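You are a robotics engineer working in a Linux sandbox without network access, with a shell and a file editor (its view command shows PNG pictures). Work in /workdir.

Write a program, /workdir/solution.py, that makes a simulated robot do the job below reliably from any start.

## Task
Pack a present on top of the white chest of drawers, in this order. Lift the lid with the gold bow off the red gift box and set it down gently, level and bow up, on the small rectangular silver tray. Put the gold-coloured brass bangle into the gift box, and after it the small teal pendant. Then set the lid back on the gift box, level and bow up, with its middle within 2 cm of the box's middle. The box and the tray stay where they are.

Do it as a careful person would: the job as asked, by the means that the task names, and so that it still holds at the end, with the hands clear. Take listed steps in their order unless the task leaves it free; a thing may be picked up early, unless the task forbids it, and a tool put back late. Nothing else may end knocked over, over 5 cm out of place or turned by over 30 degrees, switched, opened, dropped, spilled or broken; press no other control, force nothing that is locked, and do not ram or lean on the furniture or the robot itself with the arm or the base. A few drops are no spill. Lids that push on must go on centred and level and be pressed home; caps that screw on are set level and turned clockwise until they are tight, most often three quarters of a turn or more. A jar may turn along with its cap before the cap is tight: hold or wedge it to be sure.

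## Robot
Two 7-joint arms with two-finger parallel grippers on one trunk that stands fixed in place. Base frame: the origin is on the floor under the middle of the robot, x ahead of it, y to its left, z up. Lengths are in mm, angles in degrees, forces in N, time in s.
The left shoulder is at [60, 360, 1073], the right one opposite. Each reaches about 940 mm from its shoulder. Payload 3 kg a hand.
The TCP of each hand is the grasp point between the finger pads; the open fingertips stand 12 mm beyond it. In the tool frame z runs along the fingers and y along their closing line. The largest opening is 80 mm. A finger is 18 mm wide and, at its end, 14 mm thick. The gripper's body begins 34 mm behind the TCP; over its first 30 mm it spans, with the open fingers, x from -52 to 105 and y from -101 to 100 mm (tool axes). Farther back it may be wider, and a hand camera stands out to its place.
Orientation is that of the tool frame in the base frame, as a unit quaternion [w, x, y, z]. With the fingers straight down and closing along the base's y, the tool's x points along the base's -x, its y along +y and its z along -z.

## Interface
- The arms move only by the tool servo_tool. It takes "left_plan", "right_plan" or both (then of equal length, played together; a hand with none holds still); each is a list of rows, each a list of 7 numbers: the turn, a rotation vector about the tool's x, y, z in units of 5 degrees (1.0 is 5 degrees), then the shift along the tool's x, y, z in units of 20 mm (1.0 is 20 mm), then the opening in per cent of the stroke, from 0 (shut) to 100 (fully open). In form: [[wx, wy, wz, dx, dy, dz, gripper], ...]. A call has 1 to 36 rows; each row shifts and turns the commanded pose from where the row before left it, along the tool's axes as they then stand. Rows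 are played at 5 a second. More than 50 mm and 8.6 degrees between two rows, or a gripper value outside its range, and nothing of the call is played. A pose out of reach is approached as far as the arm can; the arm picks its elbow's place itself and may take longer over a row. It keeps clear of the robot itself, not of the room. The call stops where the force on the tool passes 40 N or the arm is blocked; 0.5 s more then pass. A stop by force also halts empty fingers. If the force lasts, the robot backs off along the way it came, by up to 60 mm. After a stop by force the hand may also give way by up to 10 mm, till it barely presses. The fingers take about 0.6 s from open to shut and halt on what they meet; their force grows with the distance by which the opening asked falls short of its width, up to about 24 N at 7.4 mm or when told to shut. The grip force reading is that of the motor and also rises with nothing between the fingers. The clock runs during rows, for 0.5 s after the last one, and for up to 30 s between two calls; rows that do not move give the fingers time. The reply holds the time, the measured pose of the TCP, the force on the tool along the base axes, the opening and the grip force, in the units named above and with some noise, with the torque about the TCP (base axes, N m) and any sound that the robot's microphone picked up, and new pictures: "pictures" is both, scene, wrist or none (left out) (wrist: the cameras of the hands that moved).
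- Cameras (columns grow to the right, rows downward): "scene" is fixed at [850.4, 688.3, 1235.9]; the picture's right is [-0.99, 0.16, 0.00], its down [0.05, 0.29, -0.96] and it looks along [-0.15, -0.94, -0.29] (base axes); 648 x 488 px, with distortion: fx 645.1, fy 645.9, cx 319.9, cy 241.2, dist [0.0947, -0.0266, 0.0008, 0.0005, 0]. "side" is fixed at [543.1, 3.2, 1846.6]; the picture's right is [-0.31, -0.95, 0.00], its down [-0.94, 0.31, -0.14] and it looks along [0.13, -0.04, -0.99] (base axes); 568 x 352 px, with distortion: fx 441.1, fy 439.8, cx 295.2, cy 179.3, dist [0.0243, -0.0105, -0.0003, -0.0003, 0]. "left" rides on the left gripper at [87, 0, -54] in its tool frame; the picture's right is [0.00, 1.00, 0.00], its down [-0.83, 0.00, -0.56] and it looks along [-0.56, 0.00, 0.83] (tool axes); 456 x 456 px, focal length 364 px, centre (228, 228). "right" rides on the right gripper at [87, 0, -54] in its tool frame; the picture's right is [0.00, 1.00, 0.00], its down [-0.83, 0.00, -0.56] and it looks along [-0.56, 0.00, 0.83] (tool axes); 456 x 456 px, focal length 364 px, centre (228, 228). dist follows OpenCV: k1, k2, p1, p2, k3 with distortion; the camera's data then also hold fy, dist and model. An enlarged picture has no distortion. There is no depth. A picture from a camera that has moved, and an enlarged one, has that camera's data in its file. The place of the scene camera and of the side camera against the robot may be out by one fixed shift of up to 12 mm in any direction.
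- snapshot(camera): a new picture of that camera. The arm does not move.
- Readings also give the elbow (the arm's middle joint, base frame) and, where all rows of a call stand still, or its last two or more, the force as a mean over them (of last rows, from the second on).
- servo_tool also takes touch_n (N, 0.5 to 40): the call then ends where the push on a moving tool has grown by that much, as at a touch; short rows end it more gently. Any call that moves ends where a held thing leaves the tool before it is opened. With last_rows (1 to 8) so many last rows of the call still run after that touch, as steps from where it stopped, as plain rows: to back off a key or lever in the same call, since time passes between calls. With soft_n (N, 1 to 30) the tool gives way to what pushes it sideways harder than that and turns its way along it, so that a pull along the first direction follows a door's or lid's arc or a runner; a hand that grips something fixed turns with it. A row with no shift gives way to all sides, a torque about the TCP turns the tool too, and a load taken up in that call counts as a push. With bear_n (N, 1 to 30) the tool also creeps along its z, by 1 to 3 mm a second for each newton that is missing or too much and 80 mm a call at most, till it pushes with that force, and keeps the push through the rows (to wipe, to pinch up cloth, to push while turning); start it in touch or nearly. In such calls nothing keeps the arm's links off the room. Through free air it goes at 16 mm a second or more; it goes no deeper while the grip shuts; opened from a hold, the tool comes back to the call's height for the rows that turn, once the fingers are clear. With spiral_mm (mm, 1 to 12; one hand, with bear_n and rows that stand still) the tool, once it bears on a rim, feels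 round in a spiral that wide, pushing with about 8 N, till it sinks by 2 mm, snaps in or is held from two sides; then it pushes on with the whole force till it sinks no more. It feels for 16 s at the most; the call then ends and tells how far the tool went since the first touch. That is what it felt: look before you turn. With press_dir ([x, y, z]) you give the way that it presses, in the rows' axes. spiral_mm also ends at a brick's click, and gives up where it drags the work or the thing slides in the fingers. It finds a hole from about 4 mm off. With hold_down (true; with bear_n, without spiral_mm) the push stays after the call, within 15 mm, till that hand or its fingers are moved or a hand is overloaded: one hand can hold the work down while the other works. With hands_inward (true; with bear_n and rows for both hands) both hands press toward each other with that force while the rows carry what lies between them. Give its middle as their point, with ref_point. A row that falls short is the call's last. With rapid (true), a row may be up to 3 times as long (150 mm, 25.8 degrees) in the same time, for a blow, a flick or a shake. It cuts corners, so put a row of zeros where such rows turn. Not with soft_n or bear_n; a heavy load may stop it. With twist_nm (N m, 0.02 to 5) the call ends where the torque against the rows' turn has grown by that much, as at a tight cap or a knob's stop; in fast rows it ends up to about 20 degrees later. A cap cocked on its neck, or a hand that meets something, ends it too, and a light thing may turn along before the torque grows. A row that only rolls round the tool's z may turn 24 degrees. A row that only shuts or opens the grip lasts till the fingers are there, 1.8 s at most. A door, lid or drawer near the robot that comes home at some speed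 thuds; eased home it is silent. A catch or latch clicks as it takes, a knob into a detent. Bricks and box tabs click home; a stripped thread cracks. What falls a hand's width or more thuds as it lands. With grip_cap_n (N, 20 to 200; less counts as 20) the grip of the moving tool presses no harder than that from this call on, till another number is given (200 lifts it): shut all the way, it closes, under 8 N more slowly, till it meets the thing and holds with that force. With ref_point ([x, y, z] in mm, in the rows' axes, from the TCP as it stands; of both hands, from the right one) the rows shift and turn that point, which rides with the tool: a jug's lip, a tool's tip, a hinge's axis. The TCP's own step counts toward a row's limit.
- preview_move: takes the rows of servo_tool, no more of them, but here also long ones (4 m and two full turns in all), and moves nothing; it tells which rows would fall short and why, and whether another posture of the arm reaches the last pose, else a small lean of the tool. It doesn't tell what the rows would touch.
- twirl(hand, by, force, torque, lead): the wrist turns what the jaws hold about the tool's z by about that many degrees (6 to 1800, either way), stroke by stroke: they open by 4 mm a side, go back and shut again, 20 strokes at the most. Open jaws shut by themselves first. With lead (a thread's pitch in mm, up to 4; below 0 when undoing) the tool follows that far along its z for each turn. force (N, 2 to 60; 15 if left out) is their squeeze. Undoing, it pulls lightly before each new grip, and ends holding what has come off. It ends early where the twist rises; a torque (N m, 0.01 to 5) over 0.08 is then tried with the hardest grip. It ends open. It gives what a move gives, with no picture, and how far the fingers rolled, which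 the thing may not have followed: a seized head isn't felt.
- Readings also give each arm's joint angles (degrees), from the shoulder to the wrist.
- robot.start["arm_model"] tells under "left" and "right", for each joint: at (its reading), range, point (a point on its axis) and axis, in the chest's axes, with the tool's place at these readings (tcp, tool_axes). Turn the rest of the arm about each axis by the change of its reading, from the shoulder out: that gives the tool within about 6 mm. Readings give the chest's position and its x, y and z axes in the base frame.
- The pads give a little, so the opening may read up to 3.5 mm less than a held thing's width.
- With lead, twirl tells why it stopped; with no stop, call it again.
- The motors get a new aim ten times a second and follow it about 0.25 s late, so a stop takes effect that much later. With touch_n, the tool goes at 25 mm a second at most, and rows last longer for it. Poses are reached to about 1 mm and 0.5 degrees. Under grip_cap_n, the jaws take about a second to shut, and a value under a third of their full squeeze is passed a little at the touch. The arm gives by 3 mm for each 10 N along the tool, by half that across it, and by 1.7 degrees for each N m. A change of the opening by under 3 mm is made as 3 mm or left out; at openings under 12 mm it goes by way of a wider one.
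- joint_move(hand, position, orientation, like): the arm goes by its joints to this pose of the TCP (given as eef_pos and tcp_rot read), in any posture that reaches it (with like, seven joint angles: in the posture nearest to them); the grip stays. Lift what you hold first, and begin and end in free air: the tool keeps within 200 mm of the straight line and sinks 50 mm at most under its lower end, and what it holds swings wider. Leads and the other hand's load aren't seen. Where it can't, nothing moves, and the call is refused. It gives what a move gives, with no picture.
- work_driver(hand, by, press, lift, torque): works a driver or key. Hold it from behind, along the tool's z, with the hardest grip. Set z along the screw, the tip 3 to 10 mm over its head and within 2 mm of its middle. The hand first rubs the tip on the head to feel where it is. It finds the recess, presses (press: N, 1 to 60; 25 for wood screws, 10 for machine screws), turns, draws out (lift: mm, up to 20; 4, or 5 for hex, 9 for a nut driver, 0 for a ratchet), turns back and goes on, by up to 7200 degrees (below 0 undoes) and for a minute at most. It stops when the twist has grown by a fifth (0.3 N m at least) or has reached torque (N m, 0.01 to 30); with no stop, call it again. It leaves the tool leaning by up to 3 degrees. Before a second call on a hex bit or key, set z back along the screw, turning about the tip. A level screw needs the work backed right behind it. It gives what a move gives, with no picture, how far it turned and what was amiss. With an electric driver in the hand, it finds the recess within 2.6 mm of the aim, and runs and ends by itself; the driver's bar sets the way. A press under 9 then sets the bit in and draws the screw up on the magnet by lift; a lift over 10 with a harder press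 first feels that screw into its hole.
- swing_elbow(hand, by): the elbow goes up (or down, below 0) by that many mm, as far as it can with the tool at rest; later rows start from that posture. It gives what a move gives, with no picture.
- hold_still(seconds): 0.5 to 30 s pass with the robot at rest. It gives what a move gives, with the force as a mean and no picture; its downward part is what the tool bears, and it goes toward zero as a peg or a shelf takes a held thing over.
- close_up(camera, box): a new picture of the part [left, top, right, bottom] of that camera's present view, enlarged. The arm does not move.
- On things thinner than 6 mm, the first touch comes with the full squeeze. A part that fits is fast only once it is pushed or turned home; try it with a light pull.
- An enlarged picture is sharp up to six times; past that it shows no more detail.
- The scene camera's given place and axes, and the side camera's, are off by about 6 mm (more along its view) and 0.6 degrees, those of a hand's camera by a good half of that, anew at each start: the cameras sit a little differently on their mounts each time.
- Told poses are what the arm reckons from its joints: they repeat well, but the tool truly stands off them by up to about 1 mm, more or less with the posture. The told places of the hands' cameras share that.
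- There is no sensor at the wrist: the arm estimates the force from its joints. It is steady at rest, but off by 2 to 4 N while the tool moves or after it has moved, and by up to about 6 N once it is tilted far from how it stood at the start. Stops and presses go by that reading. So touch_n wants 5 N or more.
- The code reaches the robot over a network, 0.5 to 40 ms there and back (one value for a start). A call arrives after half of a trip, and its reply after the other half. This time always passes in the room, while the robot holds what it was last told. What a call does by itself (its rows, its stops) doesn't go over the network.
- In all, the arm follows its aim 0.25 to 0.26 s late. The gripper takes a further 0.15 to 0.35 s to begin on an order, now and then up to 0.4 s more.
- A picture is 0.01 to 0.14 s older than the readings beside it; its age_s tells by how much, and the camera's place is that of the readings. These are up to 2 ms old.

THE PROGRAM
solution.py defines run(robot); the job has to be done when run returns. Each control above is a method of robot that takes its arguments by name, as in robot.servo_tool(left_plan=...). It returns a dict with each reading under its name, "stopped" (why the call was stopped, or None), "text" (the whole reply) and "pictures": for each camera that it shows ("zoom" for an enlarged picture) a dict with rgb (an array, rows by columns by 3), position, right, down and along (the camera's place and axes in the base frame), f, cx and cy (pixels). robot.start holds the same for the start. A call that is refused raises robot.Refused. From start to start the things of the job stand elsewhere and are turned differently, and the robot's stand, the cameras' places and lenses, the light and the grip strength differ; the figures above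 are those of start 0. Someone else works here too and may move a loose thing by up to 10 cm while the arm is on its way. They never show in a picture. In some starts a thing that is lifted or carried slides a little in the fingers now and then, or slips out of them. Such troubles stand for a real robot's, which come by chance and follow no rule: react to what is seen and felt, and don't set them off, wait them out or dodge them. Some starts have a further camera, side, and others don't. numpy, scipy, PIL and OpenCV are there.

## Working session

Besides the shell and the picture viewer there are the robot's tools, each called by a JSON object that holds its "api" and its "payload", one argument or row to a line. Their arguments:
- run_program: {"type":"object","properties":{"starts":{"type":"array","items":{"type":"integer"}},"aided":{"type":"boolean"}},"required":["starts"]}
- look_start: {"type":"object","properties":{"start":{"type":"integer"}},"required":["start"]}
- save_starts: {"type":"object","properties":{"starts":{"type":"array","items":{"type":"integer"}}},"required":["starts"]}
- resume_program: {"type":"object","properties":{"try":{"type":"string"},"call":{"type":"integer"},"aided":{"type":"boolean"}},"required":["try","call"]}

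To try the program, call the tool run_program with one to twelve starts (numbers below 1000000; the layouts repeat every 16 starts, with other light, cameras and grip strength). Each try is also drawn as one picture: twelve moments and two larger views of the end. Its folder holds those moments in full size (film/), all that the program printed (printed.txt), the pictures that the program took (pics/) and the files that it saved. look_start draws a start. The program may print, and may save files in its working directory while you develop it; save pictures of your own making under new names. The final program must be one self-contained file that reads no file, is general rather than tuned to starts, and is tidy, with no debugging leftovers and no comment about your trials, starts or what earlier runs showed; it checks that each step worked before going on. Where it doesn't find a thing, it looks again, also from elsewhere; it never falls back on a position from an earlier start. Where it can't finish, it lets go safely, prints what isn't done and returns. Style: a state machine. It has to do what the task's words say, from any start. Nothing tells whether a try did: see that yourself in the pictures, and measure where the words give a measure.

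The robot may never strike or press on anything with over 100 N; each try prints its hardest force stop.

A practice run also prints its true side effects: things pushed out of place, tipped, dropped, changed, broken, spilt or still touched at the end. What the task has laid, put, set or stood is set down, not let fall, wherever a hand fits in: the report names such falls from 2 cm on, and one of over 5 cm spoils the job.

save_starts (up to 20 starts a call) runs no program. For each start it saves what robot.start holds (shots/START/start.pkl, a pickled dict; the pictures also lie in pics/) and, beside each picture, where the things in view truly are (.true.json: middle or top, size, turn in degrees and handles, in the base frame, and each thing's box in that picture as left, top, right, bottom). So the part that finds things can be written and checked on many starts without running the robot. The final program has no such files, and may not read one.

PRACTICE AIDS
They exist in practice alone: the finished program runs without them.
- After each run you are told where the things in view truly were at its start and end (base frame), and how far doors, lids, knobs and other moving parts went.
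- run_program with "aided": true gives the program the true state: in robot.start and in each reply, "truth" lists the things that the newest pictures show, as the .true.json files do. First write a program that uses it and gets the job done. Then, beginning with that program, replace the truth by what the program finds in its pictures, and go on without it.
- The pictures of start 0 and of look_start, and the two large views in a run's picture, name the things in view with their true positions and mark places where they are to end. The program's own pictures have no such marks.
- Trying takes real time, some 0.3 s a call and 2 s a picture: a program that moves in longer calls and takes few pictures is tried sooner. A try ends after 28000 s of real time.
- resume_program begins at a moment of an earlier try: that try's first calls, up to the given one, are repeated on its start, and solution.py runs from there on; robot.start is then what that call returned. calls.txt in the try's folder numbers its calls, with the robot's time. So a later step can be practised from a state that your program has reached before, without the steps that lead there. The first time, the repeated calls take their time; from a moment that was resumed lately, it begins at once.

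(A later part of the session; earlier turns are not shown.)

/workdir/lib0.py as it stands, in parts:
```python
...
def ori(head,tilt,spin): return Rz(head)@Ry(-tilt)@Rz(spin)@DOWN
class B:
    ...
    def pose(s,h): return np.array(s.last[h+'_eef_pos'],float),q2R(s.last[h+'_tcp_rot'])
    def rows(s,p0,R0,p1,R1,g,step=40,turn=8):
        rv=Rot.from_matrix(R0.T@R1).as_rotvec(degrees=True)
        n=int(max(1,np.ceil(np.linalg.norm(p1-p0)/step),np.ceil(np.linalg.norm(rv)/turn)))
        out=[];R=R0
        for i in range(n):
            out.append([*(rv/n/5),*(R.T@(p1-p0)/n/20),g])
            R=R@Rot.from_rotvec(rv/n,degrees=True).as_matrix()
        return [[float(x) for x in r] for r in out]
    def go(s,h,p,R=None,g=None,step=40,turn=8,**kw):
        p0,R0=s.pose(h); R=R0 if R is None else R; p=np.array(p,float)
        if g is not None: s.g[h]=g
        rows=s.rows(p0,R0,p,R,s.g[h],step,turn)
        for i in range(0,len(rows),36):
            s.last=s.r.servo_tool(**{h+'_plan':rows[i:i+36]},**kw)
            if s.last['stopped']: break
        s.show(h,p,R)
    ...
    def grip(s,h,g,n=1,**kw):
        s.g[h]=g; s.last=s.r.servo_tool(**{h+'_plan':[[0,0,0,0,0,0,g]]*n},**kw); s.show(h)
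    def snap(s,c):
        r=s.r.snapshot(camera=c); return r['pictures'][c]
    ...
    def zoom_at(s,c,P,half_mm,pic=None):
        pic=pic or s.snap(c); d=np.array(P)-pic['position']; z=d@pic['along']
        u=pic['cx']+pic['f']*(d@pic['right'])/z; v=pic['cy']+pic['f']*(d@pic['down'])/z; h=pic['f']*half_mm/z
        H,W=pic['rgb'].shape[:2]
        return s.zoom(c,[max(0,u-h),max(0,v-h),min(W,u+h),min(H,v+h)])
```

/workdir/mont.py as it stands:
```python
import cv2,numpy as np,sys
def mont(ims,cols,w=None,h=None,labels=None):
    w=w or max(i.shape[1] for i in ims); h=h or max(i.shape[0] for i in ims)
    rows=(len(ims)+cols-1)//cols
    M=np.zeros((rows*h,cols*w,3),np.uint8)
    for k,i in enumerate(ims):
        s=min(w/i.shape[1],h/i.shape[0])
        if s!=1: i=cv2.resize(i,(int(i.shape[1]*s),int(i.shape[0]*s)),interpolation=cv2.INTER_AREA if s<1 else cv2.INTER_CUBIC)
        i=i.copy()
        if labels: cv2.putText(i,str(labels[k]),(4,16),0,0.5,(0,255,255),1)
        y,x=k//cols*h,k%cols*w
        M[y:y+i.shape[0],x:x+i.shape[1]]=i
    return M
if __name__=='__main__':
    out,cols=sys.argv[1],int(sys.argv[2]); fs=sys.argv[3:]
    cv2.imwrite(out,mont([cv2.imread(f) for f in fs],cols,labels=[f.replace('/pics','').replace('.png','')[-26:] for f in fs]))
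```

View /workdir/v/a.png

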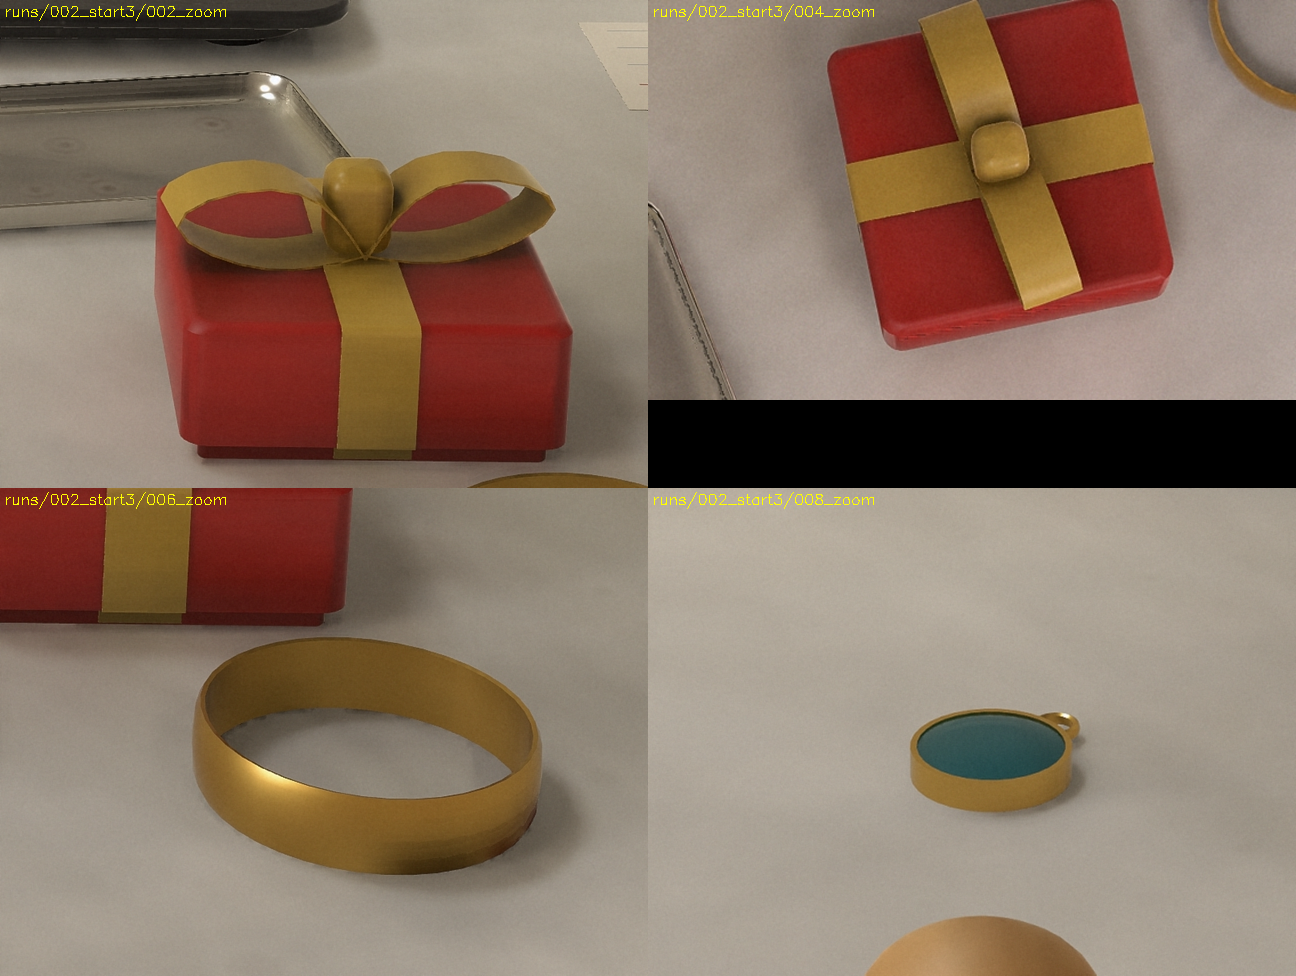

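```bash
cd /workdir; cat > probe2.py <<'E'
def run(robot):
    b=B(robot)
    box=np.array([799,-73,895.])
    P=np.array([640,-250,1080.])
    def rec(name,c,at,half):
        z=b.zoom_at(c,at,half); pickle.dump((z,b.pose('right')),open(name+'.pkl','wb'))
    b.go('right',P,ori(0,0,0))
    rec('a','scene',P+[0,0,130],190)
    rec('b','scene',P+[0,0,40],75)
    b.go('right',P,ori(0,0,90))
    rec('c','scene',P+[0,0,130],190)
    rec('d','scene',P+[0,0,30],60)
    b.grip('right',0)
    rec('e','scene',P+[0,0,30],60)
    b.grip('right',50)
    b.go('right',P,ori(0,0,180))
    b.go('right',[700,-150,1020],ori(0,20,180))
    b.go('right',[790,-73,980],ori(0,35,180))
    rec('f','scene',[700,-73,1080],200)
    b.snap('right')
    b.snap('scene')
    b.snap('side')
    p,R=b.pose('right')
    for t in [0,20,30,40,50]:
        r=robot.preview_move(right_plan=b.rows(p,R,np.array([950,-263,868.]),ori(0,t,180),50,1000,400))
        print(t,{k:v for k,v in r.items() if k!='pictures'})
E
cat lib0.py probe2.py > solution.py
```

```text
(no output)
```

{"api": "run_program", "payload": {
  "starts": [3]
}}

```text
start 3: the program ran to its end; ended at 15 s after 27 calls; force stops 0; side effects: none; picture: runs/003_start3/film.png
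truly, at the start (base frame, mm): box lid middle [799.0, -73.0, 892.0], turned -180.0 degrees; silver tray top [749.0, 65.0, 864.0], turned -170.0 degrees; brass bangle middle [834.0, -181.0, 868.0], turned -166.0 degrees; gift box middle [799.0, -73.0, 876.0], turned -180.0 degrees; teal resin pendant middle [668.0, -106.0, 863.0], turned -39.0 degrees; rubber stamp middle [670.0, -298.0, 899.0], turned -90.0 degrees; ink pad middle [720.0, -418.0, 868.0], turned -90.0 degrees; kitchen scale tare button middle [634.0, 175.0, 879.0], slid to -0.0 (shut 0.0, open 2.0); bottom left small parts cabinet drawer middle [965.0, 45.0, 1160.0], slid to 0.0 (shut 0.0, open 125.0); middle left small parts cabinet drawer middle [965.0, 45.0, 1257.0], slid to 0.0 (shut 0.0, open 125.0); kitchen scale middle [720.0, 230.0, 869.0], turned -90.0 degrees; silver display tray middle [749.0, 65.0, 864.0], turned -170.0 degrees; bottom second small parts cabinet drawer middle [965.0, -51.0, 1160.0], slid to 0.0 (shut 0.0, open 125.0); middle second small parts cabinet drawer middle [965.0, -51.0, 1257.0], slid to 0.0 (shut 0.0, open 125.0); pencil middle [933.0, -474.0, 949.0], turned -29.0 degrees; bottom right small parts cabinet drawer middle [965.0, -246.0, 1160.0], slid to 0.0 (shut 0.0, open 125.0)
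truly, at the end (base frame, mm): box lid middle [799.0, -73.0, 892.0], turned -180.0 degrees; silver tray top [749.0, 65.0, 864.0], turned -170.0 degrees; brass bangle middle [834.0, -181.0, 868.0], turned -166.0 degrees; gift box middle [799.0, -73.0, 876.0], turned -180.0 degrees; teal resin pendant middle [668.0, -106.0, 863.0], turned -39.0 degrees; silver display tray middle [749.0, 65.0, 864.0], turned -170.0 degrees; bottom second small parts cabinet drawer middle [965.0, -51.0, 1160.0], slid to 0.0 (shut 0.0, open 125.0); top chest drawer middle [741.0, -100.0, 730.0], slid to 0.0 (shut 0.0, open 373.0); bottom third small parts cabinet drawer middle [965.0, -148.0, 1160.0], slid to 0.0 (shut 0.0, open 125.0); rubber stamp middle [670.0, -298.0, 899.0], turned -90.0 degrees; bottom left small parts cabinet drawer middle [965.0, 45.0, 1160.0], slid to 0.0 (shut 0.0, open 125.0); bottom right small parts cabinet drawer middle [965.0, -246.0, 1160.0], slid to 0.0 (shut 0.0, open 125.0); kitchen scale tare button middle [634.0, 175.0, 879.0], slid to -0.0 (shut 0.0, open 2.0); order card middle [970.0, 150.0, 860.0], turned -180.0 degrees; middle second small parts cabinet drawer middle [965.0, -51.0, 1257.0], slid to 0.0 (shut 0.0, open 125.0); kitchen scale middle [720.0, 230.0, 869.0], turned -90.0 degrees
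truly, parts that move: kitchen scale tare button slides from 0 (shut) to 2 (open) mm: -0 at the start, -0 to -0 on the way, -0 at the end; bottom left small parts cabinet drawer slides from 0 (shut) to 125 (open) mm: 0 at the start, 0 to 0 on the way, 0 at the end; middle left small parts cabinet drawer slides from 0 (shut) to 125 (open) mm: 0 at the start, 0 to 0 on the way, 0 at the end; bottom second small parts cabinet drawer slides from 0 (shut) to 125 (open) mm: 0 at the start, 0 to 0 on the way, 0 at the end; middle second small parts cabinet drawer slides from 0 (shut) to 125 (open) mm: 0 at the start, 0 to 0 on the way, 0 at the end; bottom right small parts cabinet drawer slides from 0 (shut) to 125 (open) mm: 0 at the start, 0 to 0 on the way, 0 at the end; bottom third small parts cabinet drawer slides from 0 (shut) to 125 (open) mm: 0 at the start, 0 to 0 on the way, 0 at the end; middle right small parts cabinet drawer slides from 0 (shut) to 125 (open) mm: 0 at the start, 0 to 0 on the way, 0 at the end
right t 2.1 at [ 640.3 -251.3 1081.2] ('err', [0.3, -1.3, 1.2], [0.0, -0.1, 0.0]) F [-1.8, 0.3, -2.6] op 80.0 0.0 q [5.4, 6.8, 5.4, 108.4, -0.7, 64.7, 11.1] stop None
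right t 5.9 at [ 639.8 -248.8 1079.4] ('err', [-0.2, 1.2, -0.6], [-0.1, 0.1, -0.2]) F [0.1, -0.7, -1.6] op 80.0 0.0 q [1.5, 7.1, 9.8, 108.4, -1.4, 64.7, -77.9] stop None
right t 7.3 at [ 639.7 -248.7 1079.3]  F [-0.3, -0.7, -1.7] op 0.0 18.3 q [1.5, 7.1, 9.8, 108.4, -1.4, 64.7, -77.9] stop None
right t 8.5 at [ 639.7 -248.7 1079.3]  F [-0.4, -0.7, -1.6] op 40.0 0.1 q [1.5, 7.1, 9.8, 108.4, -1.4, 64.7, -77.9] stop None
right t 11.4 at [ 640.  -249.9 1080.2] ('err', [0.0, 0.1, 0.2], [0.1, -0.0, 0.3]) F [-0.2, -0.7, -1.6] op 40.0 0.0 q [-2.9, 7.1, 14.2, 108.4, -1.8, 64.7, -168.4] stop None
right t 13.4 at [ 700.4 -151.1 1020. ] ('err', [0.4, -1.1, 0.0], [-0.0, -0.0, -0.5]) F [-1.3, -1.3, -0.8] op 40.0 0.1 q [5.5, 16.8, 14.1, 110.4, -18.0, 35.5, -148.1] stop None
right t 14.9 at [789.6 -72.2 980.2] ('err', [-0.4, 0.8, 0.2], [-0.2, 0.3, 0.3]) F [-1.8, -1.1, -1.9] op 40.0 0.0 q [17.7, 35.4, 4.6, 91.6, -36.5, 24.3, -129.9] stop None
0 {'stopped': None, 'text': 'right hand would fall short: row 1 (row 1: the arm is stretched; short by 97.0 mm and 13.0 degrees; no clear posture reaches the last pose from here)', 'right hand would fall short': 'row 1 (row 1: the arm is stretched; short by 97.0 mm and 13.0 degrees; no clear posture reaches the last pose from here)'}
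20 {'stopped': None, 'text': 'right hand would fall short: row 1 (row 1: the arm is stretched; short by 35.0 mm and 2.0 degrees; no clear posture reaches the last pose from here)', 'right hand would fall short': 'row 1 (row 1: the arm is stretched; short by 35.0 mm and 2.0 degrees; no clear posture reaches the last pose from here)'}
30 {'stopped': None, 'text': 'every row is in reach', 'every row is in reach': ''}
40 {'stopped': None, 'text': 'every row is in reach', 'every row is in reach': ''}
50 {'stopped': None, 'text': 'every row is in reach', 'every row is in reach': ''}
```

```bash
cd /workdir; cat > grid.py <<'E'
import pickle,numpy as np,cv2
from mont import mont
def warp(name,ax,rng_u,rng_z,s,off=0):
    z,(p,R)=pickle.load(open(name,'rb'))
    us=np.arange(rng_u[0],rng_u[1],1/s); zs=np.arange(rng_z[0],rng_z[1],1/s)
    U,Z=np.meshgrid(us,zs)
    P=p+U[...,None]*R[:,ax]+Z[...,None]*R[:,2]+off*R[:,1-ax]
    d=P-z['position']; w=d@z['along']
    im=cv2.remap(z['rgb'][...,::-1].copy(),(z['cx']+z['f']*(d@z['right'])/w).astype('f4'),(z['cy']+z['f']*(d@z['down'])/w).astype('f4'),cv2.INTER_CUBIC)
    im=np.clip(im*1.5,0,255).astype('u1')
    st=20 if s>3 else 40
    o=im.copy()
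    for u in range(-400,400,st//2):
        x=int((u-rng_u[0])*s); cv2.line(o,(x,0),(x,5000),(0,255,0),1)
        y=int((u-rng_z[0])*s); cv2.line(o,(0,y),(5000,y),(0,255,0),1)
    im=cv2.addWeighted(im,.8,o,.2,0)
    for u in range(-400,400,st):
        x=int((u-rng_u[0])*s);y=int((u-rng_z[0])*s)
        cv2.putText(im,str(u),(x-8,12),0,.4,(0,255,255),1);cv2.putText(im,str(u),(0,y+4),0,.4,(0,255,255),1)
    return im
if __name__=='__main__':
    d='runs/003_start3/'
    cv2.imwrite('v/a.png',mont([warp(d+'a.pkl',0,(-140,160),(-300,30),2),warp(d+'c.pkl',1,(-150,150),(-300,30),2),warp(d+'b.pkl',0,(-75,75),(-120,30),4.2),warp(d+'d.pkl',1,(-75,75),(-100,30),4.2),warp(d+'e.pkl',1,(-45,45),(-60,30),7)],3,660,660))
E
python3 grid.py; ls runs/003_start3/pics | grep png | tail -6
```

```text
013_zoom.png
019_scene.png
020_zoom.png
021_right.png
022_scene.png
023_side.png
```

View /workdir/v/a.png

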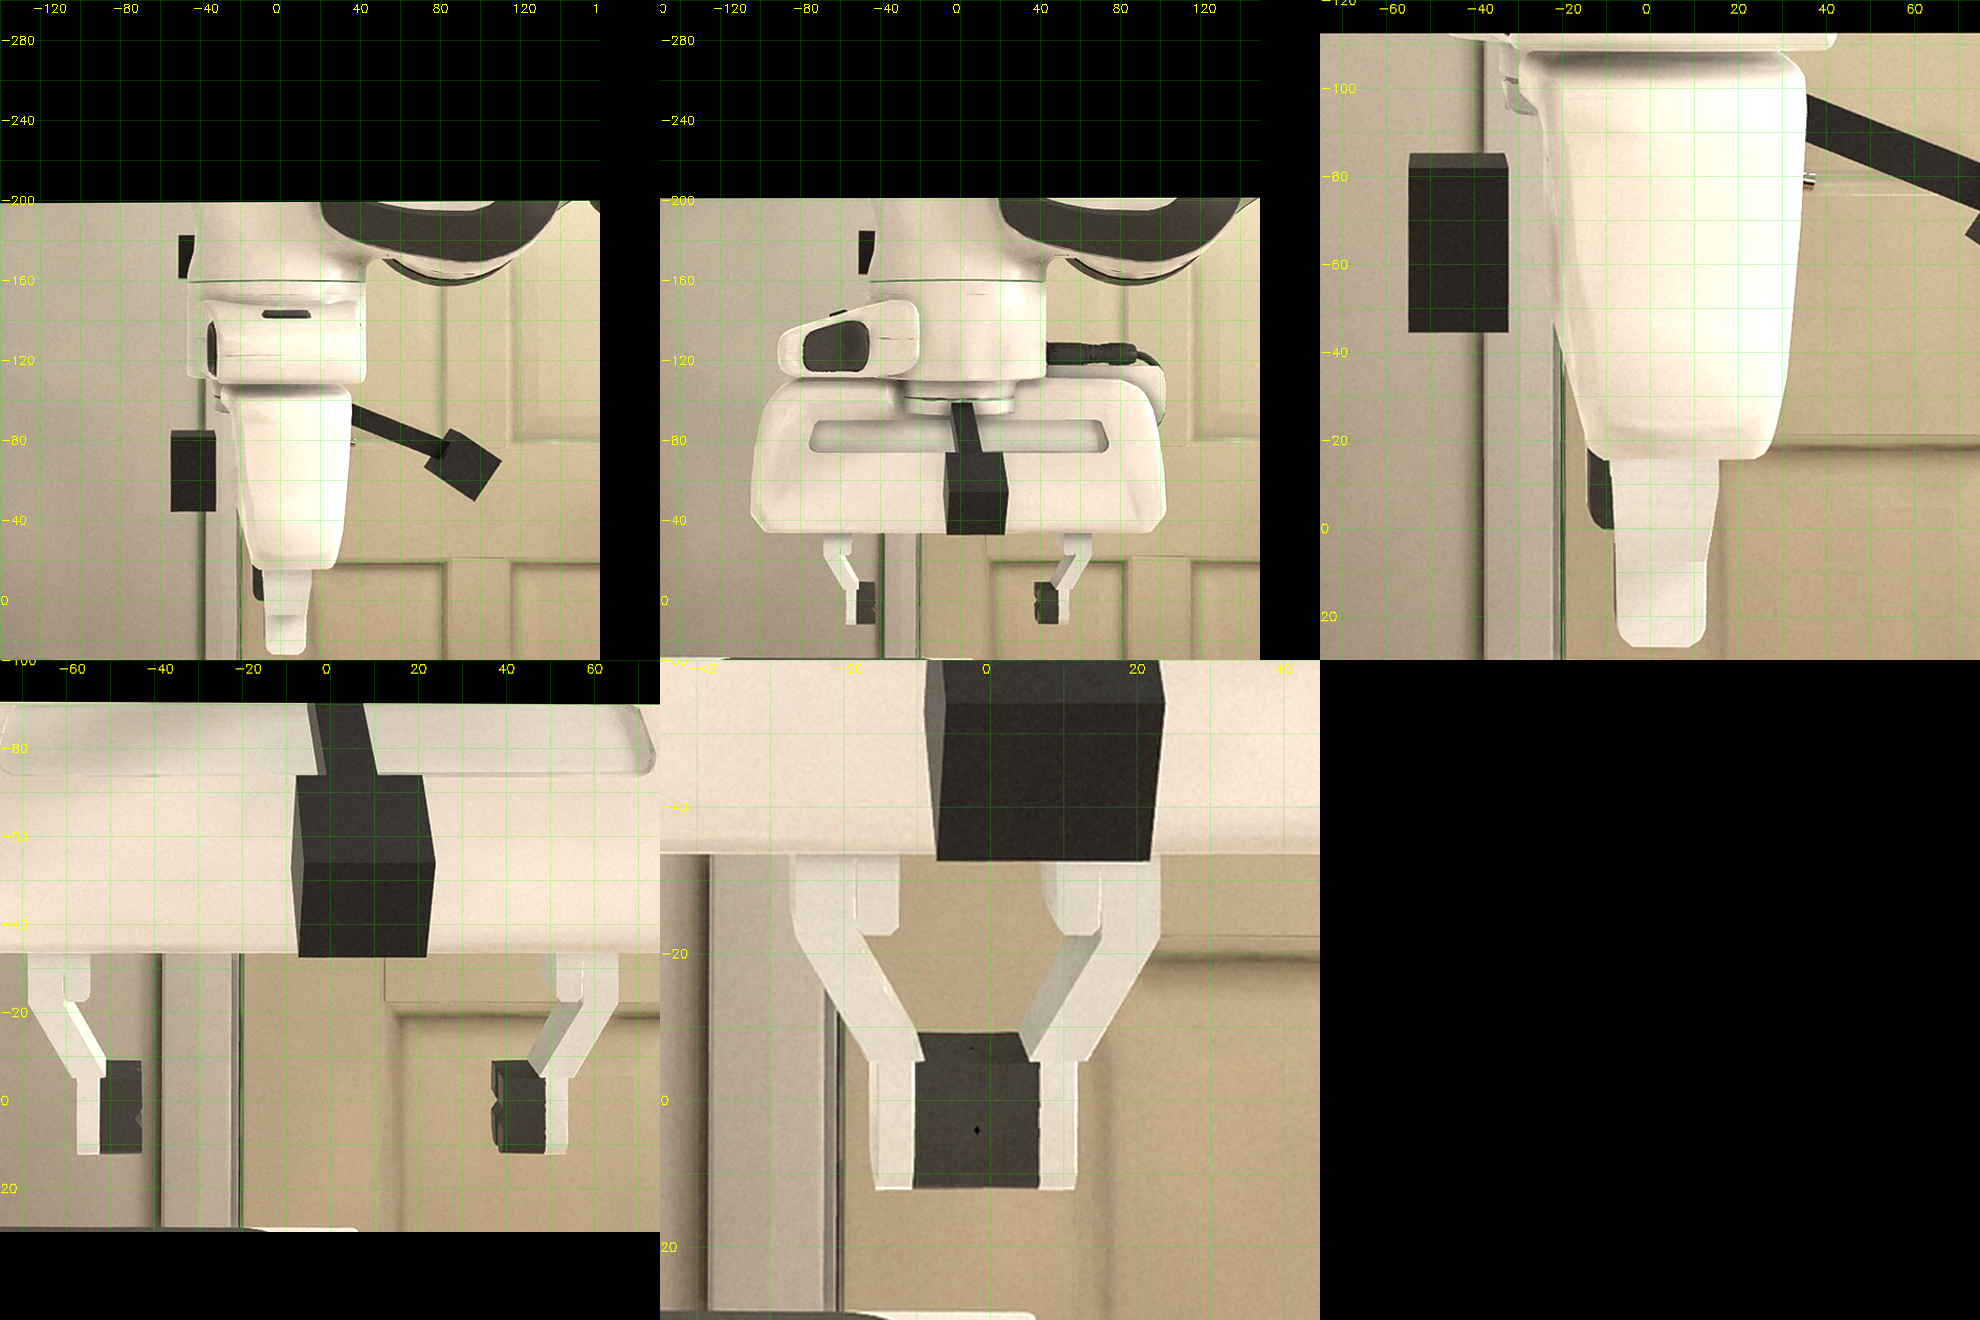

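```bash
cd /workdir; d=runs/003_start3/pics; python3 mont.py v/a.png 2 $d/020_zoom.png $d/021_right.png $d/022_scene.png $d/023_side.png
```

```text
(no output)
```

View /workdir/v/a.png

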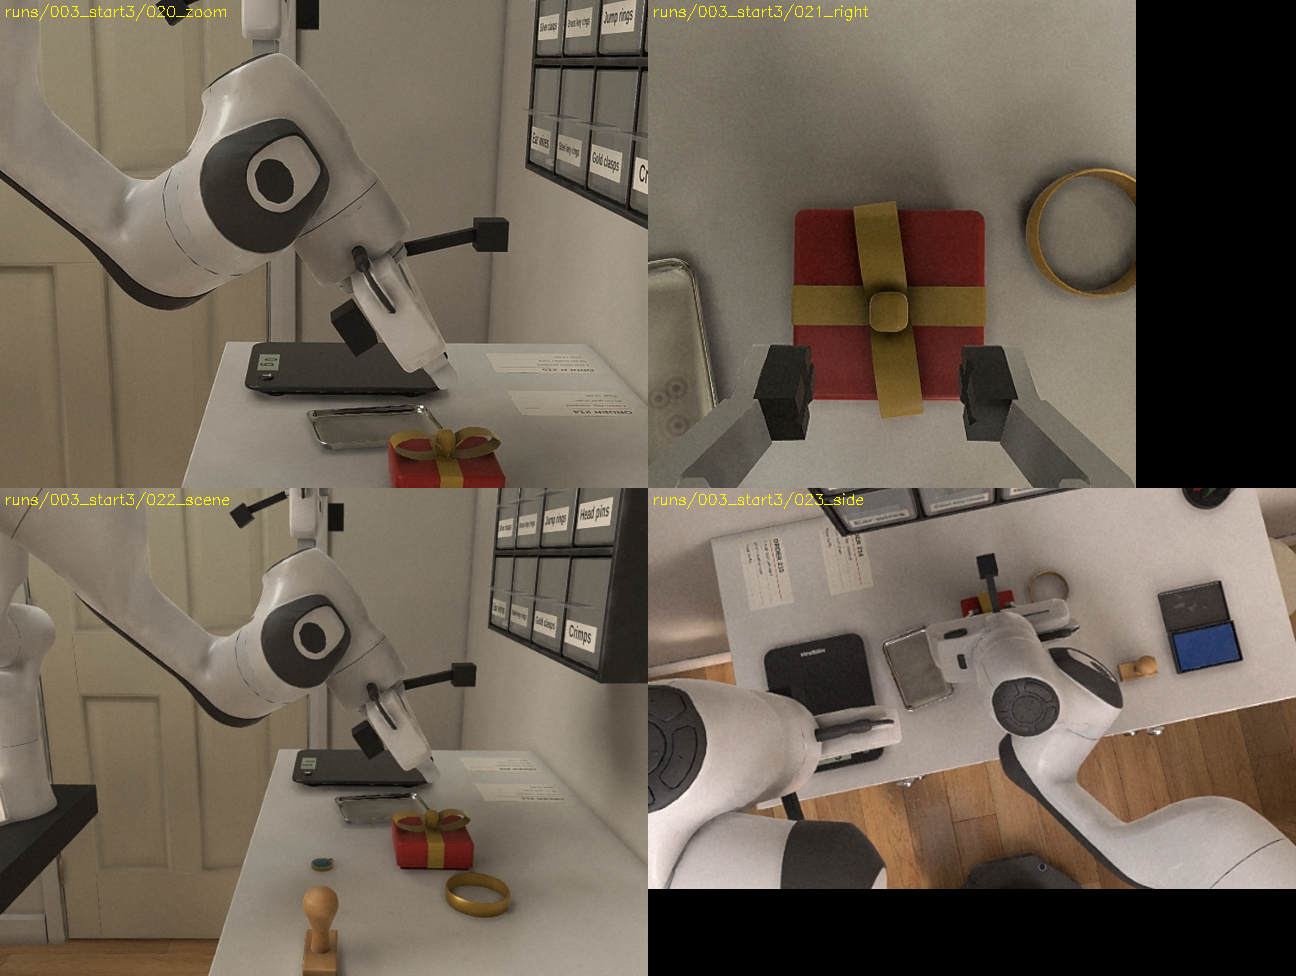

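```bash
cd /workdir; cat > probe3.py <<'E'
def run(robot):
    b=B(robot); h='right'
    box=np.array([799,-73,0.]); tray=np.array([749,65,0.]); ban=np.array([834,-181,0.]); pen=np.array([668,-106,0.])
    Z=lambda z:np.array([0,0,z*1.])
    def rec(name,c,at=None,half=0):
        z=b.zoom_at(c,at,half) if at is not None else b.snap(c)
        pickle.dump((z,b.pose(h)),open(name+'.pkl','wb')); cv2.imwrite(name+'.png',z['rgb'][...,::-1])
    b.go('left',[500,400,1200])
    R=ori(0,35,180)
    b.go(h,[600,-250,1080],ori(0,0,90))
    b.go(h,[640,-200,1080],ori(0,10,180),g=50)
    b.go(h,box+Z(980),R)
    b.go(h,box+Z(940),R)
    b.go(h,box+Z(913),R,step=10,touch_n=6)
    rec('01','scene',box+Z(910),70)
    b.grip(h,0,2)
    rec('02',h)
    b.go(h,box+Z(955),R,step=10)
    rec('03','scene',box+Z(910),70)
    rec('04',h)
    R2=ori(35,35,180)
    b.go(h,tray+Z(955),R2,step=20,turn=4)
    b.go(h,tray+Z(925),R2,step=20)
    b.go(h,tray+Z(910),R2,step=2,touch_n=5)
    rec('05','scene',tray+Z(900),70)
    b.grip(h,50,2)
    b.go(h,tray+Z(980),R2)
    rec('06',h)
    b.go(h,box+Z(960),R)
    rec('07',h)
    rec('08','scene',box+Z(880),60)
    R3=ori(10,30,180)
    b.go(h,ban+Z(960),R3,g=15)
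    rec('09',h)
    b.go(h,ban+Z(900),R3)
    b.go(h,ban+Z(878),R3,step=5,touch_n=6)
    b.grip(h,55,2)
    print(b.last['text'])
    rec('10','scene',ban+Z(880),60)
    b.go(h,ban+Z(925),R3,step=10)
    rec('11','scene',ban+Z(920),60)
    rec('12',h)
    R4=ori(0,30,180)
    b.go(h,box+Z(925),R4,step=20)
    rec('13',h)
    b.go(h,box+Z(878),R4,step=4,touch_n=6)
    rec('14','scene',box+Z(900),70)
    b.grip(h,20,2)
    b.go(h,box+Z(950),R4,step=15)
    rec('15',h)
    R5=ori(20,15,180)
    b.go(h,pen+Z(950),R5,g=55)
    rec('16',h)
    b.go(h,pen+Z(890),R5)
    b.go(h,pen+Z(865),R5,step=2,touch_n=5)
    p,_=b.pose(h)
    b.go(h,p+Z(1.5),R5)
    b.grip(h,0,2)
    b.go(h,pen+Z(925),R5,step=15)
    rec('17',h)
    b.go(h,box+Z(925),R4,step=20)
    b.go(h,box+Z(878),R4,step=4,touch_n=6)
    b.grip(h,37,2)
    b.go(h,box+Z(950),R4,step=15)
    rec('18',h)
    b.go(h,tray+Z(970),R2,g=50)
    b.go(h,tray+Z(916),R2,step=10)
    b.grip(h,0,2)
    b.go(h,tray+Z(955),R2,step=10)
    b.go(h,box+Z(955),R,step=20,turn=4)
    rec('19',h)
    b.go(h,box+Z(943),R,step=20,turn=4)
    b.go(h,box+Z(905),R,step=3,touch_n=5)
    b.grip(h,50,2)
    b.go(h,box+Z(980),R)
    rec('20',h)
E
cat lib0.py probe3.py > solution.py
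```

```text
(no output)
```

{"api": "run_program", "payload": {
  "starts": [3]
}}

```text
start 3: the program ran to its end; ended at 78 s after 69 calls; force stops 0; side effects: gift box was pushed out of place; brass bangle is still touched; picture: runs/004_start3/film.png
truly, at the start (base frame, mm): box lid middle [799.0, -73.0, 892.0], turned -180.0 degrees; silver tray top [749.0, 65.0, 864.0], turned -170.0 degrees; brass bangle middle [834.0, -181.0, 868.0], turned -166.0 degrees; gift box middle [799.0, -73.0, 876.0], turned -180.0 degrees; teal resin pendant middle [668.0, -106.0, 863.0], turned -39.0 degrees; rubber stamp middle [670.0, -298.0, 899.0], turned -90.0 degrees; ink pad middle [720.0, -418.0, 868.0], turned -90.0 degrees; kitchen scale tare button middle [634.0, 175.0, 879.0], slid to -0.0 (shut 0.0, open 2.0); bottom left small parts cabinet drawer middle [965.0, 45.0, 1160.0], slid to 0.0 (shut 0.0, open 125.0); middle left small parts cabinet drawer middle [965.0, 45.0, 1257.0], slid to 0.0 (shut 0.0, open 125.0); kitchen scale middle [720.0, 230.0, 869.0], turned -90.0 degrees; silver display tray middle [749.0, 65.0, 864.0], turned -170.0 degrees; bottom second small parts cabinet drawer middle [965.0, -51.0, 1160.0], slid to 0.0 (shut 0.0, open 125.0); middle second small parts cabinet drawer middle [965.0, -51.0, 1257.0], slid to 0.0 (shut 0.0, open 125.0); pencil middle [933.0, -474.0, 949.0], turned -29.0 degrees; bottom right small parts cabinet drawer middle [965.0, -246.0, 1160.0], slid to 0.0 (shut 0.0, open 125.0)
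truly, at the end (base frame, mm): box lid middle [799.0, -73.0, 905.0], turned -180.0 degrees; silver tray top [749.0, 65.0, 864.0], turned -170.0 degrees; brass bangle middle [796.0, -73.0, 971.0], turned -176.0 degrees; gift box middle [813.0, -140.0, 876.0], turned -176.0 degrees; teal resin pendant middle [817.0, -136.0, 867.0], turned -53.0 degrees; silver display tray middle [749.0, 65.0, 864.0], turned -170.0 degrees; bottom second small parts cabinet drawer middle [965.0, -51.0, 1160.0], slid to 0.0 (shut 0.0, open 125.0); bottom third small parts cabinet drawer middle [965.0, -148.0, 1160.0], slid to 0.0 (shut 0.0, open 125.0); top chest drawer middle [741.0, -100.0, 730.0], slid to 0.0 (shut 0.0, open 373.0); bottom left small parts cabinet drawer middle [965.0, 45.0, 1160.0], slid to 0.0 (shut 0.0, open 125.0); rubber stamp middle [670.0, -298.0, 899.0], turned -90.0 degrees; bottom right small parts cabinet drawer middle [965.0, -246.0, 1160.0], slid to 0.0 (shut 0.0, open 125.0); order card middle [970.0, 150.0, 860.0], turned -180.0 degrees; kitchen scale tare button middle [634.0, 175.0, 879.0], slid to -0.0 (shut 0.0, open 2.0); middle second small parts cabinet drawer middle [965.0, -51.0, 1257.0], slid to 0.0 (shut 0.0, open 125.0); kitchen scale middle [720.0, 230.0, 869.0], turned -90.0 degrees
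truly, parts that move: kitchen scale tare button slides from 0 (shut) to 2 (open) mm: -0 at the start, -0 to -0 on the way, -0 at the end; bottom left small parts cabinet drawer slides from 0 (shut) to 125 (open) mm: 0 at the start, 0 to 0 on the way, 0 at the end; middle left small parts cabinet drawer slides from 0 (shut) to 125 (open) mm: 0 at the start, 0 to 0 on the way, 0 at the end; bottom second small parts cabinet drawer slides from 0 (shut) to 125 (open) mm: 0 at the start, 0 to 0 on the way, 0 at the end; middle second small parts cabinet drawer slides from 0 (shut) to 125 (open) mm: 0 at the start, 0 to 0 on the way, 0 at the end; bottom right small parts cabinet drawer slides from 0 (shut) to 125 (open) mm: 0 at the start, 0 to 0 on the way, 0 at the end; bottom third small parts cabinet drawer slides from 0 (shut) to 125 (open) mm: 0 at the start, 0 to 0 on the way, 0 at the end; top chest drawer slides from 0 (shut) to 373 (open) mm: 0 at the start, 0 to 0 on the way, 0 at the end
-0.6, 1.0, -2.4] op 24.6 25.1 q [5.1, 24.4, 18.0, 113.9, -15.9, 28.7, -166.3] stop None
right t 54.7 at [798.1 -71.1 925.2] ('err', [-0.9, 1.9, 0.2], [0.2, -0.1, 0.2]) F [0.4, 1.0, -1.5] op 24.6 24.8 q [20.3, 42.1, 1.4, 87.3, -27.7, 24.6, -136.4] stop None
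right t 58.0 at [799.4 -73.4 880.1] ('err', [0.4, -0.4, 2.1], [0.2, -0.0, 0.2]) F [-0.5, 0.8, 0.5] op 24.3 25.6 q [20.8, 46.7, 0.1, 86.2, -29.2, 21.1, -134.3] stop stopped in row 12 (right hand): the force on the tool changed by as much as was asked; the commanded pose now lies on the row's line, as far along as the tool got
right t 59.1 at [799.3 -73.5 880.4]  F [-0.1, 0.8, 0.5] op 27.8 0.1 q [20.7, 46.7, 0.2, 86.2, -29.2, 21.2, -134.4] stop None
right t 60.6 at [798.5 -73.7 949. ] ('err', [-0.5, -0.7, -1.0], [-0.4, 0.1, 0.1]) F [-0.7, -0.3, -2.4] op 27.8 0.1 q [19.2, 40.0, 2.9, 87.1, -27.9, 27.4, -137.3] stop None
right t 62.1 at [750.2  65.3 971.3] ('err', [1.2, 0.3, 1.3], [-0.1, 0.1, 0.0]) F [-1.1, 0.6, -1.2] op 31.4 0.1 q [12.4, 42.9, 22.5, 86.5, -28.1, 19.7, -166.7] stop None
right t 63.9 at [749.2  66.2 935.3] ('err', [0.2, 1.2, 19.3], [-0.2, -0.1, -0.0]) F [-3.8, -1.8, 28.9] op 31.7 0.0 q [13.8, 46.1, 20.4, 86.2, -30.2, 16.5, -164.8] stop None
right t 65.6 at [749.2  66.1 930.7]  F [-2.5, -0.4, 20.7] op 15.4 25.5 q [13.9, 46.5, 19.9, 86.7, -30.7, 14.6, -164.3] stop None
right t 66.8 at [748.9  65.3 940.1] ('err', [-0.1, 0.3, -14.9], [-0.3, 0.6, -0.3]) F [0.4, 0.6, -2.2] op 15.4 24.7 q [14.5, 45.1, 19.6, 86.6, -27.4, 17.3, -166.3] stop None
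right t 69.2 at [799.2 -72.5 956.1] ('err', [0.2, 0.5, 1.1], [-0.1, 0.1, 0.4]) F [-0.9, 1.7, -1.8] op 15.4 24.9 q [22.8, 38.9, -2.1, 89.9, -31.0, 21.2, -132.9] stop None
right t 70.1 at [798.8 -70.8 950.3] ('err', [-0.2, 2.2, 7.3], [-0.3, -0.3, -0.2]) F [0.4, 2.2, 9.8] op 15.4 25.1 q [23.9, 39.5, -3.3, 89.7, -31.8, 20.7, -131.0] stop None
right t 71.2 at [798.6 -71.2 949.7] ('err', [-0.4, 1.8, 44.7], [-0.6, -0.4, -0.3]) F [-0.6, -1.2, -0.1] op 15.0 25.3 q [24.1, 39.5, -3.5, 89.8, -32.3, 20.7, -130.5] stop stopped in row 3 (right hand): the force on the tool changed by as much as was asked; the commanded pose now lies on the row's line, as far along as the tool got
right t 76.9 at [799.6 -70.4 949.5]  F [-1.2, 0.2, -1.6] op 30.1 0.1 q [23.8, 39.7, -3.2, 89.6, -32.0, 20.5, -130.7] stop None
right t 77.8 at [798.6 -73.2 979.6] ('err', [-0.4, -0.2, -0.4], [-0.1, -0.0, -0.3]) F [-1.4, -0.1, -3.3] op 30.1 0.0 q [22.3, 36.7, -1.1, 89.8, -30.5, 23.6, -133.3] stop None
```

```bash
cd /workdir; d=runs/004_start3; grep -E "^(right|left) t" $d/printed.txt | sed -e 's/q \[.*\] stop/stop/' | cut -c1-170 | head -32; python3 - <<'E'
import cv2
from mont import mont
d='runs/004_start3/'
n=['%02d'%i for i in range(1,17)]
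cv2.imwrite('v/a.png',mont([cv2.imread(d+x+'.png') for x in n],4,460,400,labels=n))
E
```

```text
left t 2.1 at [ 499.9  399.8 1199.7] ('err', [-0.1, -0.2, -0.3], [-0.1, -0.1, 0.0]) F [0.1, 0.7, 0.0] op 80.0 0.0 stop None
right t 5.0 at [ 600.2 -249.5 1080.7] ('err', [0.2, 0.5, 0.7], [-0.2, 0.2, 0.2]) F [-1.4, -0.9, -2.0] op 80.0 0.0 stop None
right t 8.1 at [ 639.8 -201.2 1080. ] ('err', [-0.2, -1.2, 0.0], [0.2, 0.0, -0.1]) F [-0.7, -0.9, -0.7] op 40.0 0.1 stop None
right t 9.8 at [799.4 -73.1 981.5] ('err', [0.4, -0.1, 1.5], [-0.4, 0.1, -0.4]) F [-2.3, -3.1, -1.9] op 40.0 0.1 stop None
right t 10.9 at [799.5 -72.7 938.7] ('err', [0.5, 0.3, -1.3], [0.3, -0.0, 0.2]) F [-1.4, -0.1, 0.6] op 40.0 0.0 stop None
right t 12.4 at [799.5 -72.7 913.3] ('err', [0.5, 0.3, 0.3], [0.3, -0.2, 0.3]) F [-1.2, 0.2, -1.2] op 40.0 0.0 stop None
right t 14.0 at [799.5 -72.7 913.2]  F [-0.9, -0.6, -1.4] op 17.6 25.2 stop None
right t 15.6 at [797.9 -73.6 955.2] ('err', [-1.1, -0.6, 0.2], [-0.2, -0.2, 0.3]) F [-1.0, 0.6, -1.2] op 17.3 25.0 stop None
right t 18.0 at [749.5  65.7 955. ] ('err', [0.5, 0.7, 0.0], [0.3, -0.3, -0.1]) F [-1.9, -0.4, -1.1] op 17.3 25.0 stop None
right t 18.9 at [749.2  65.5 925.1] ('err', [0.2, 0.5, 0.1], [-0.1, 0.3, -0.1]) F [-2.2, -1.1, -1.8] op 17.3 25.4 stop None
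right t 21.0 at [748.5  65.  915.3] ('err', [-0.5, 0.0, 5.3], [-0.1, 0.0, 0.2]) F [-0.3, 0.8, -1.2] op 15.7 24.8 stop stopped in row 8 (right hand): the force on the tool
right t 22.4 at [748.5  65.  915.3]  F [-0.4, 0.8, -1.4] op 39.7 0.0 stop None
right t 23.3 at [748.9  64.3 979.4] ('err', [-0.1, -0.7, -0.6], [-0.2, 0.1, 0.3]) F [-2.9, 0.5, -0.8] op 39.7 0.0 stop None
right t 25.0 at [798.6 -72.5 961. ] ('err', [-0.4, 0.5, 1.0], [0.4, -0.3, -0.0]) F [-0.5, 1.4, -2.4] op 39.7 0.1 stop None
right t 26.3 at [ 833.2 -182.1  960. ] ('err', [-0.8, -1.1, 0.0], [-0.2, -0.0, -0.1]) F [-2.5, 0.5, -2.6] op 11.8 0.1 stop None
right t 27.3 at [ 834.5 -180.4  900.6] ('err', [0.5, 0.6, 0.6], [-0.2, -0.2, -0.1]) F [-0.4, 0.7, -0.6] op 11.8 0.1 stop None
right t 28.8 at [ 833.7 -181.2  877.2] ('err', [-0.3, -0.2, -0.8], [0.3, 0.0, -0.2]) F [-0.5, -0.7, -0.2] op 11.8 0.0 stop None
right t 34.5 at [ 833.7 -181.2  877.3]  F [-0.5, -0.9, -0.2] op 33.0 0.0 stop None
right t 36.1 at [ 833.8 -180.3  924.9] ('err', [-0.2, 0.7, -0.1], [-0.2, 0.3, -0.2]) F [0.3, 0.2, -3.7] op 33.0 0.0 stop None
right t 37.9 at [798.6 -74.1 924.7] ('err', [-0.4, -1.1, -0.3], [-0.1, -0.0, -0.0]) F [-0.6, -2.3, -3.1] op 33.0 0.1 stop None
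right t 40.9 at [799.3 -72.1 884. ] ('err', [0.3, 0.9, 6.0], [-0.0, 0.1, 0.1]) F [-0.8, 0.1, 0.6] op 33.0 0.1 stop stopped in row 12 (right hand): the force on the tool c
right t 42.3 at [799.2 -72.  883.9]  F [-0.6, -0.6, -0.2] op 16.0 0.0 stop None
right t 44.0 at [799.4 -73.6 950.2] ('err', [0.4, -0.6, 0.2], [-0.1, -0.0, 0.2]) F [-0.6, 0.2, -0.7] op 16.0 0.1 stop None
right t 45.3 at [ 668.  -106.2  950.2] ('err', [0.0, -0.2, 0.2], [0.3, 0.1, 0.0]) F [-0.6, 0.0, -1.4] op 44.2 0.0 stop None
right t 46.3 at [ 668.2 -105.9  890.5] ('err', [0.2, 0.1, 0.5], [-0.2, 0.2, -0.2]) F [-0.8, 0.6, -1.4] op 44.2 0.0 stop None
right t 48.8 at [ 668.2 -105.2  874.5] ('err', [0.2, 0.8, 9.5], [-0.2, 0.3, -0.2]) F [-0.9, 0.9, -0.4] op 44.2 0.0 stop stopped in row 10 (right hand): the force on the t
right t 49.5 at [ 668.  -105.5  875.5] ('err', [-0.2, -0.3, -0.5], [0.5, -0.3, -0.1]) F [-1.0, 1.8, -0.8] op 44.2 0.0 stop None
right t 51.3 at [ 668.1 -105.5  875.6]  F [-1.0, 1.8, -0.8] op 24.6 25.0 stop None
right t 52.6 at [ 668.  -106.5  925.7] ('err', [0.0, -0.5, 0.7], [-0.2, 0.2, -0.2]) F [-0.6, 1.0, -2.4] op 24.6 25.1 stop None
right t 54.7 at [798.1 -71.1 925.2] ('err', [-0.9, 1.9, 0.2], [0.2, -0.1, 0.2]) F [0.4, 1.0, -1.5] op 24.6 24.8 stop None
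right t 58.0 at [799.4 -73.4 880.1] ('err', [0.4, -0.4, 2.1], [0.2, -0.0, 0.2]) F [-0.5, 0.8, 0.5] op 24.3 25.6 stop stopped in row 12 (right hand): the force on the tool
right t 59.1 at [799.3 -73.5 880.4]  F [-0.1, 0.8, 0.5] op 27.8 0.1 stop None
```

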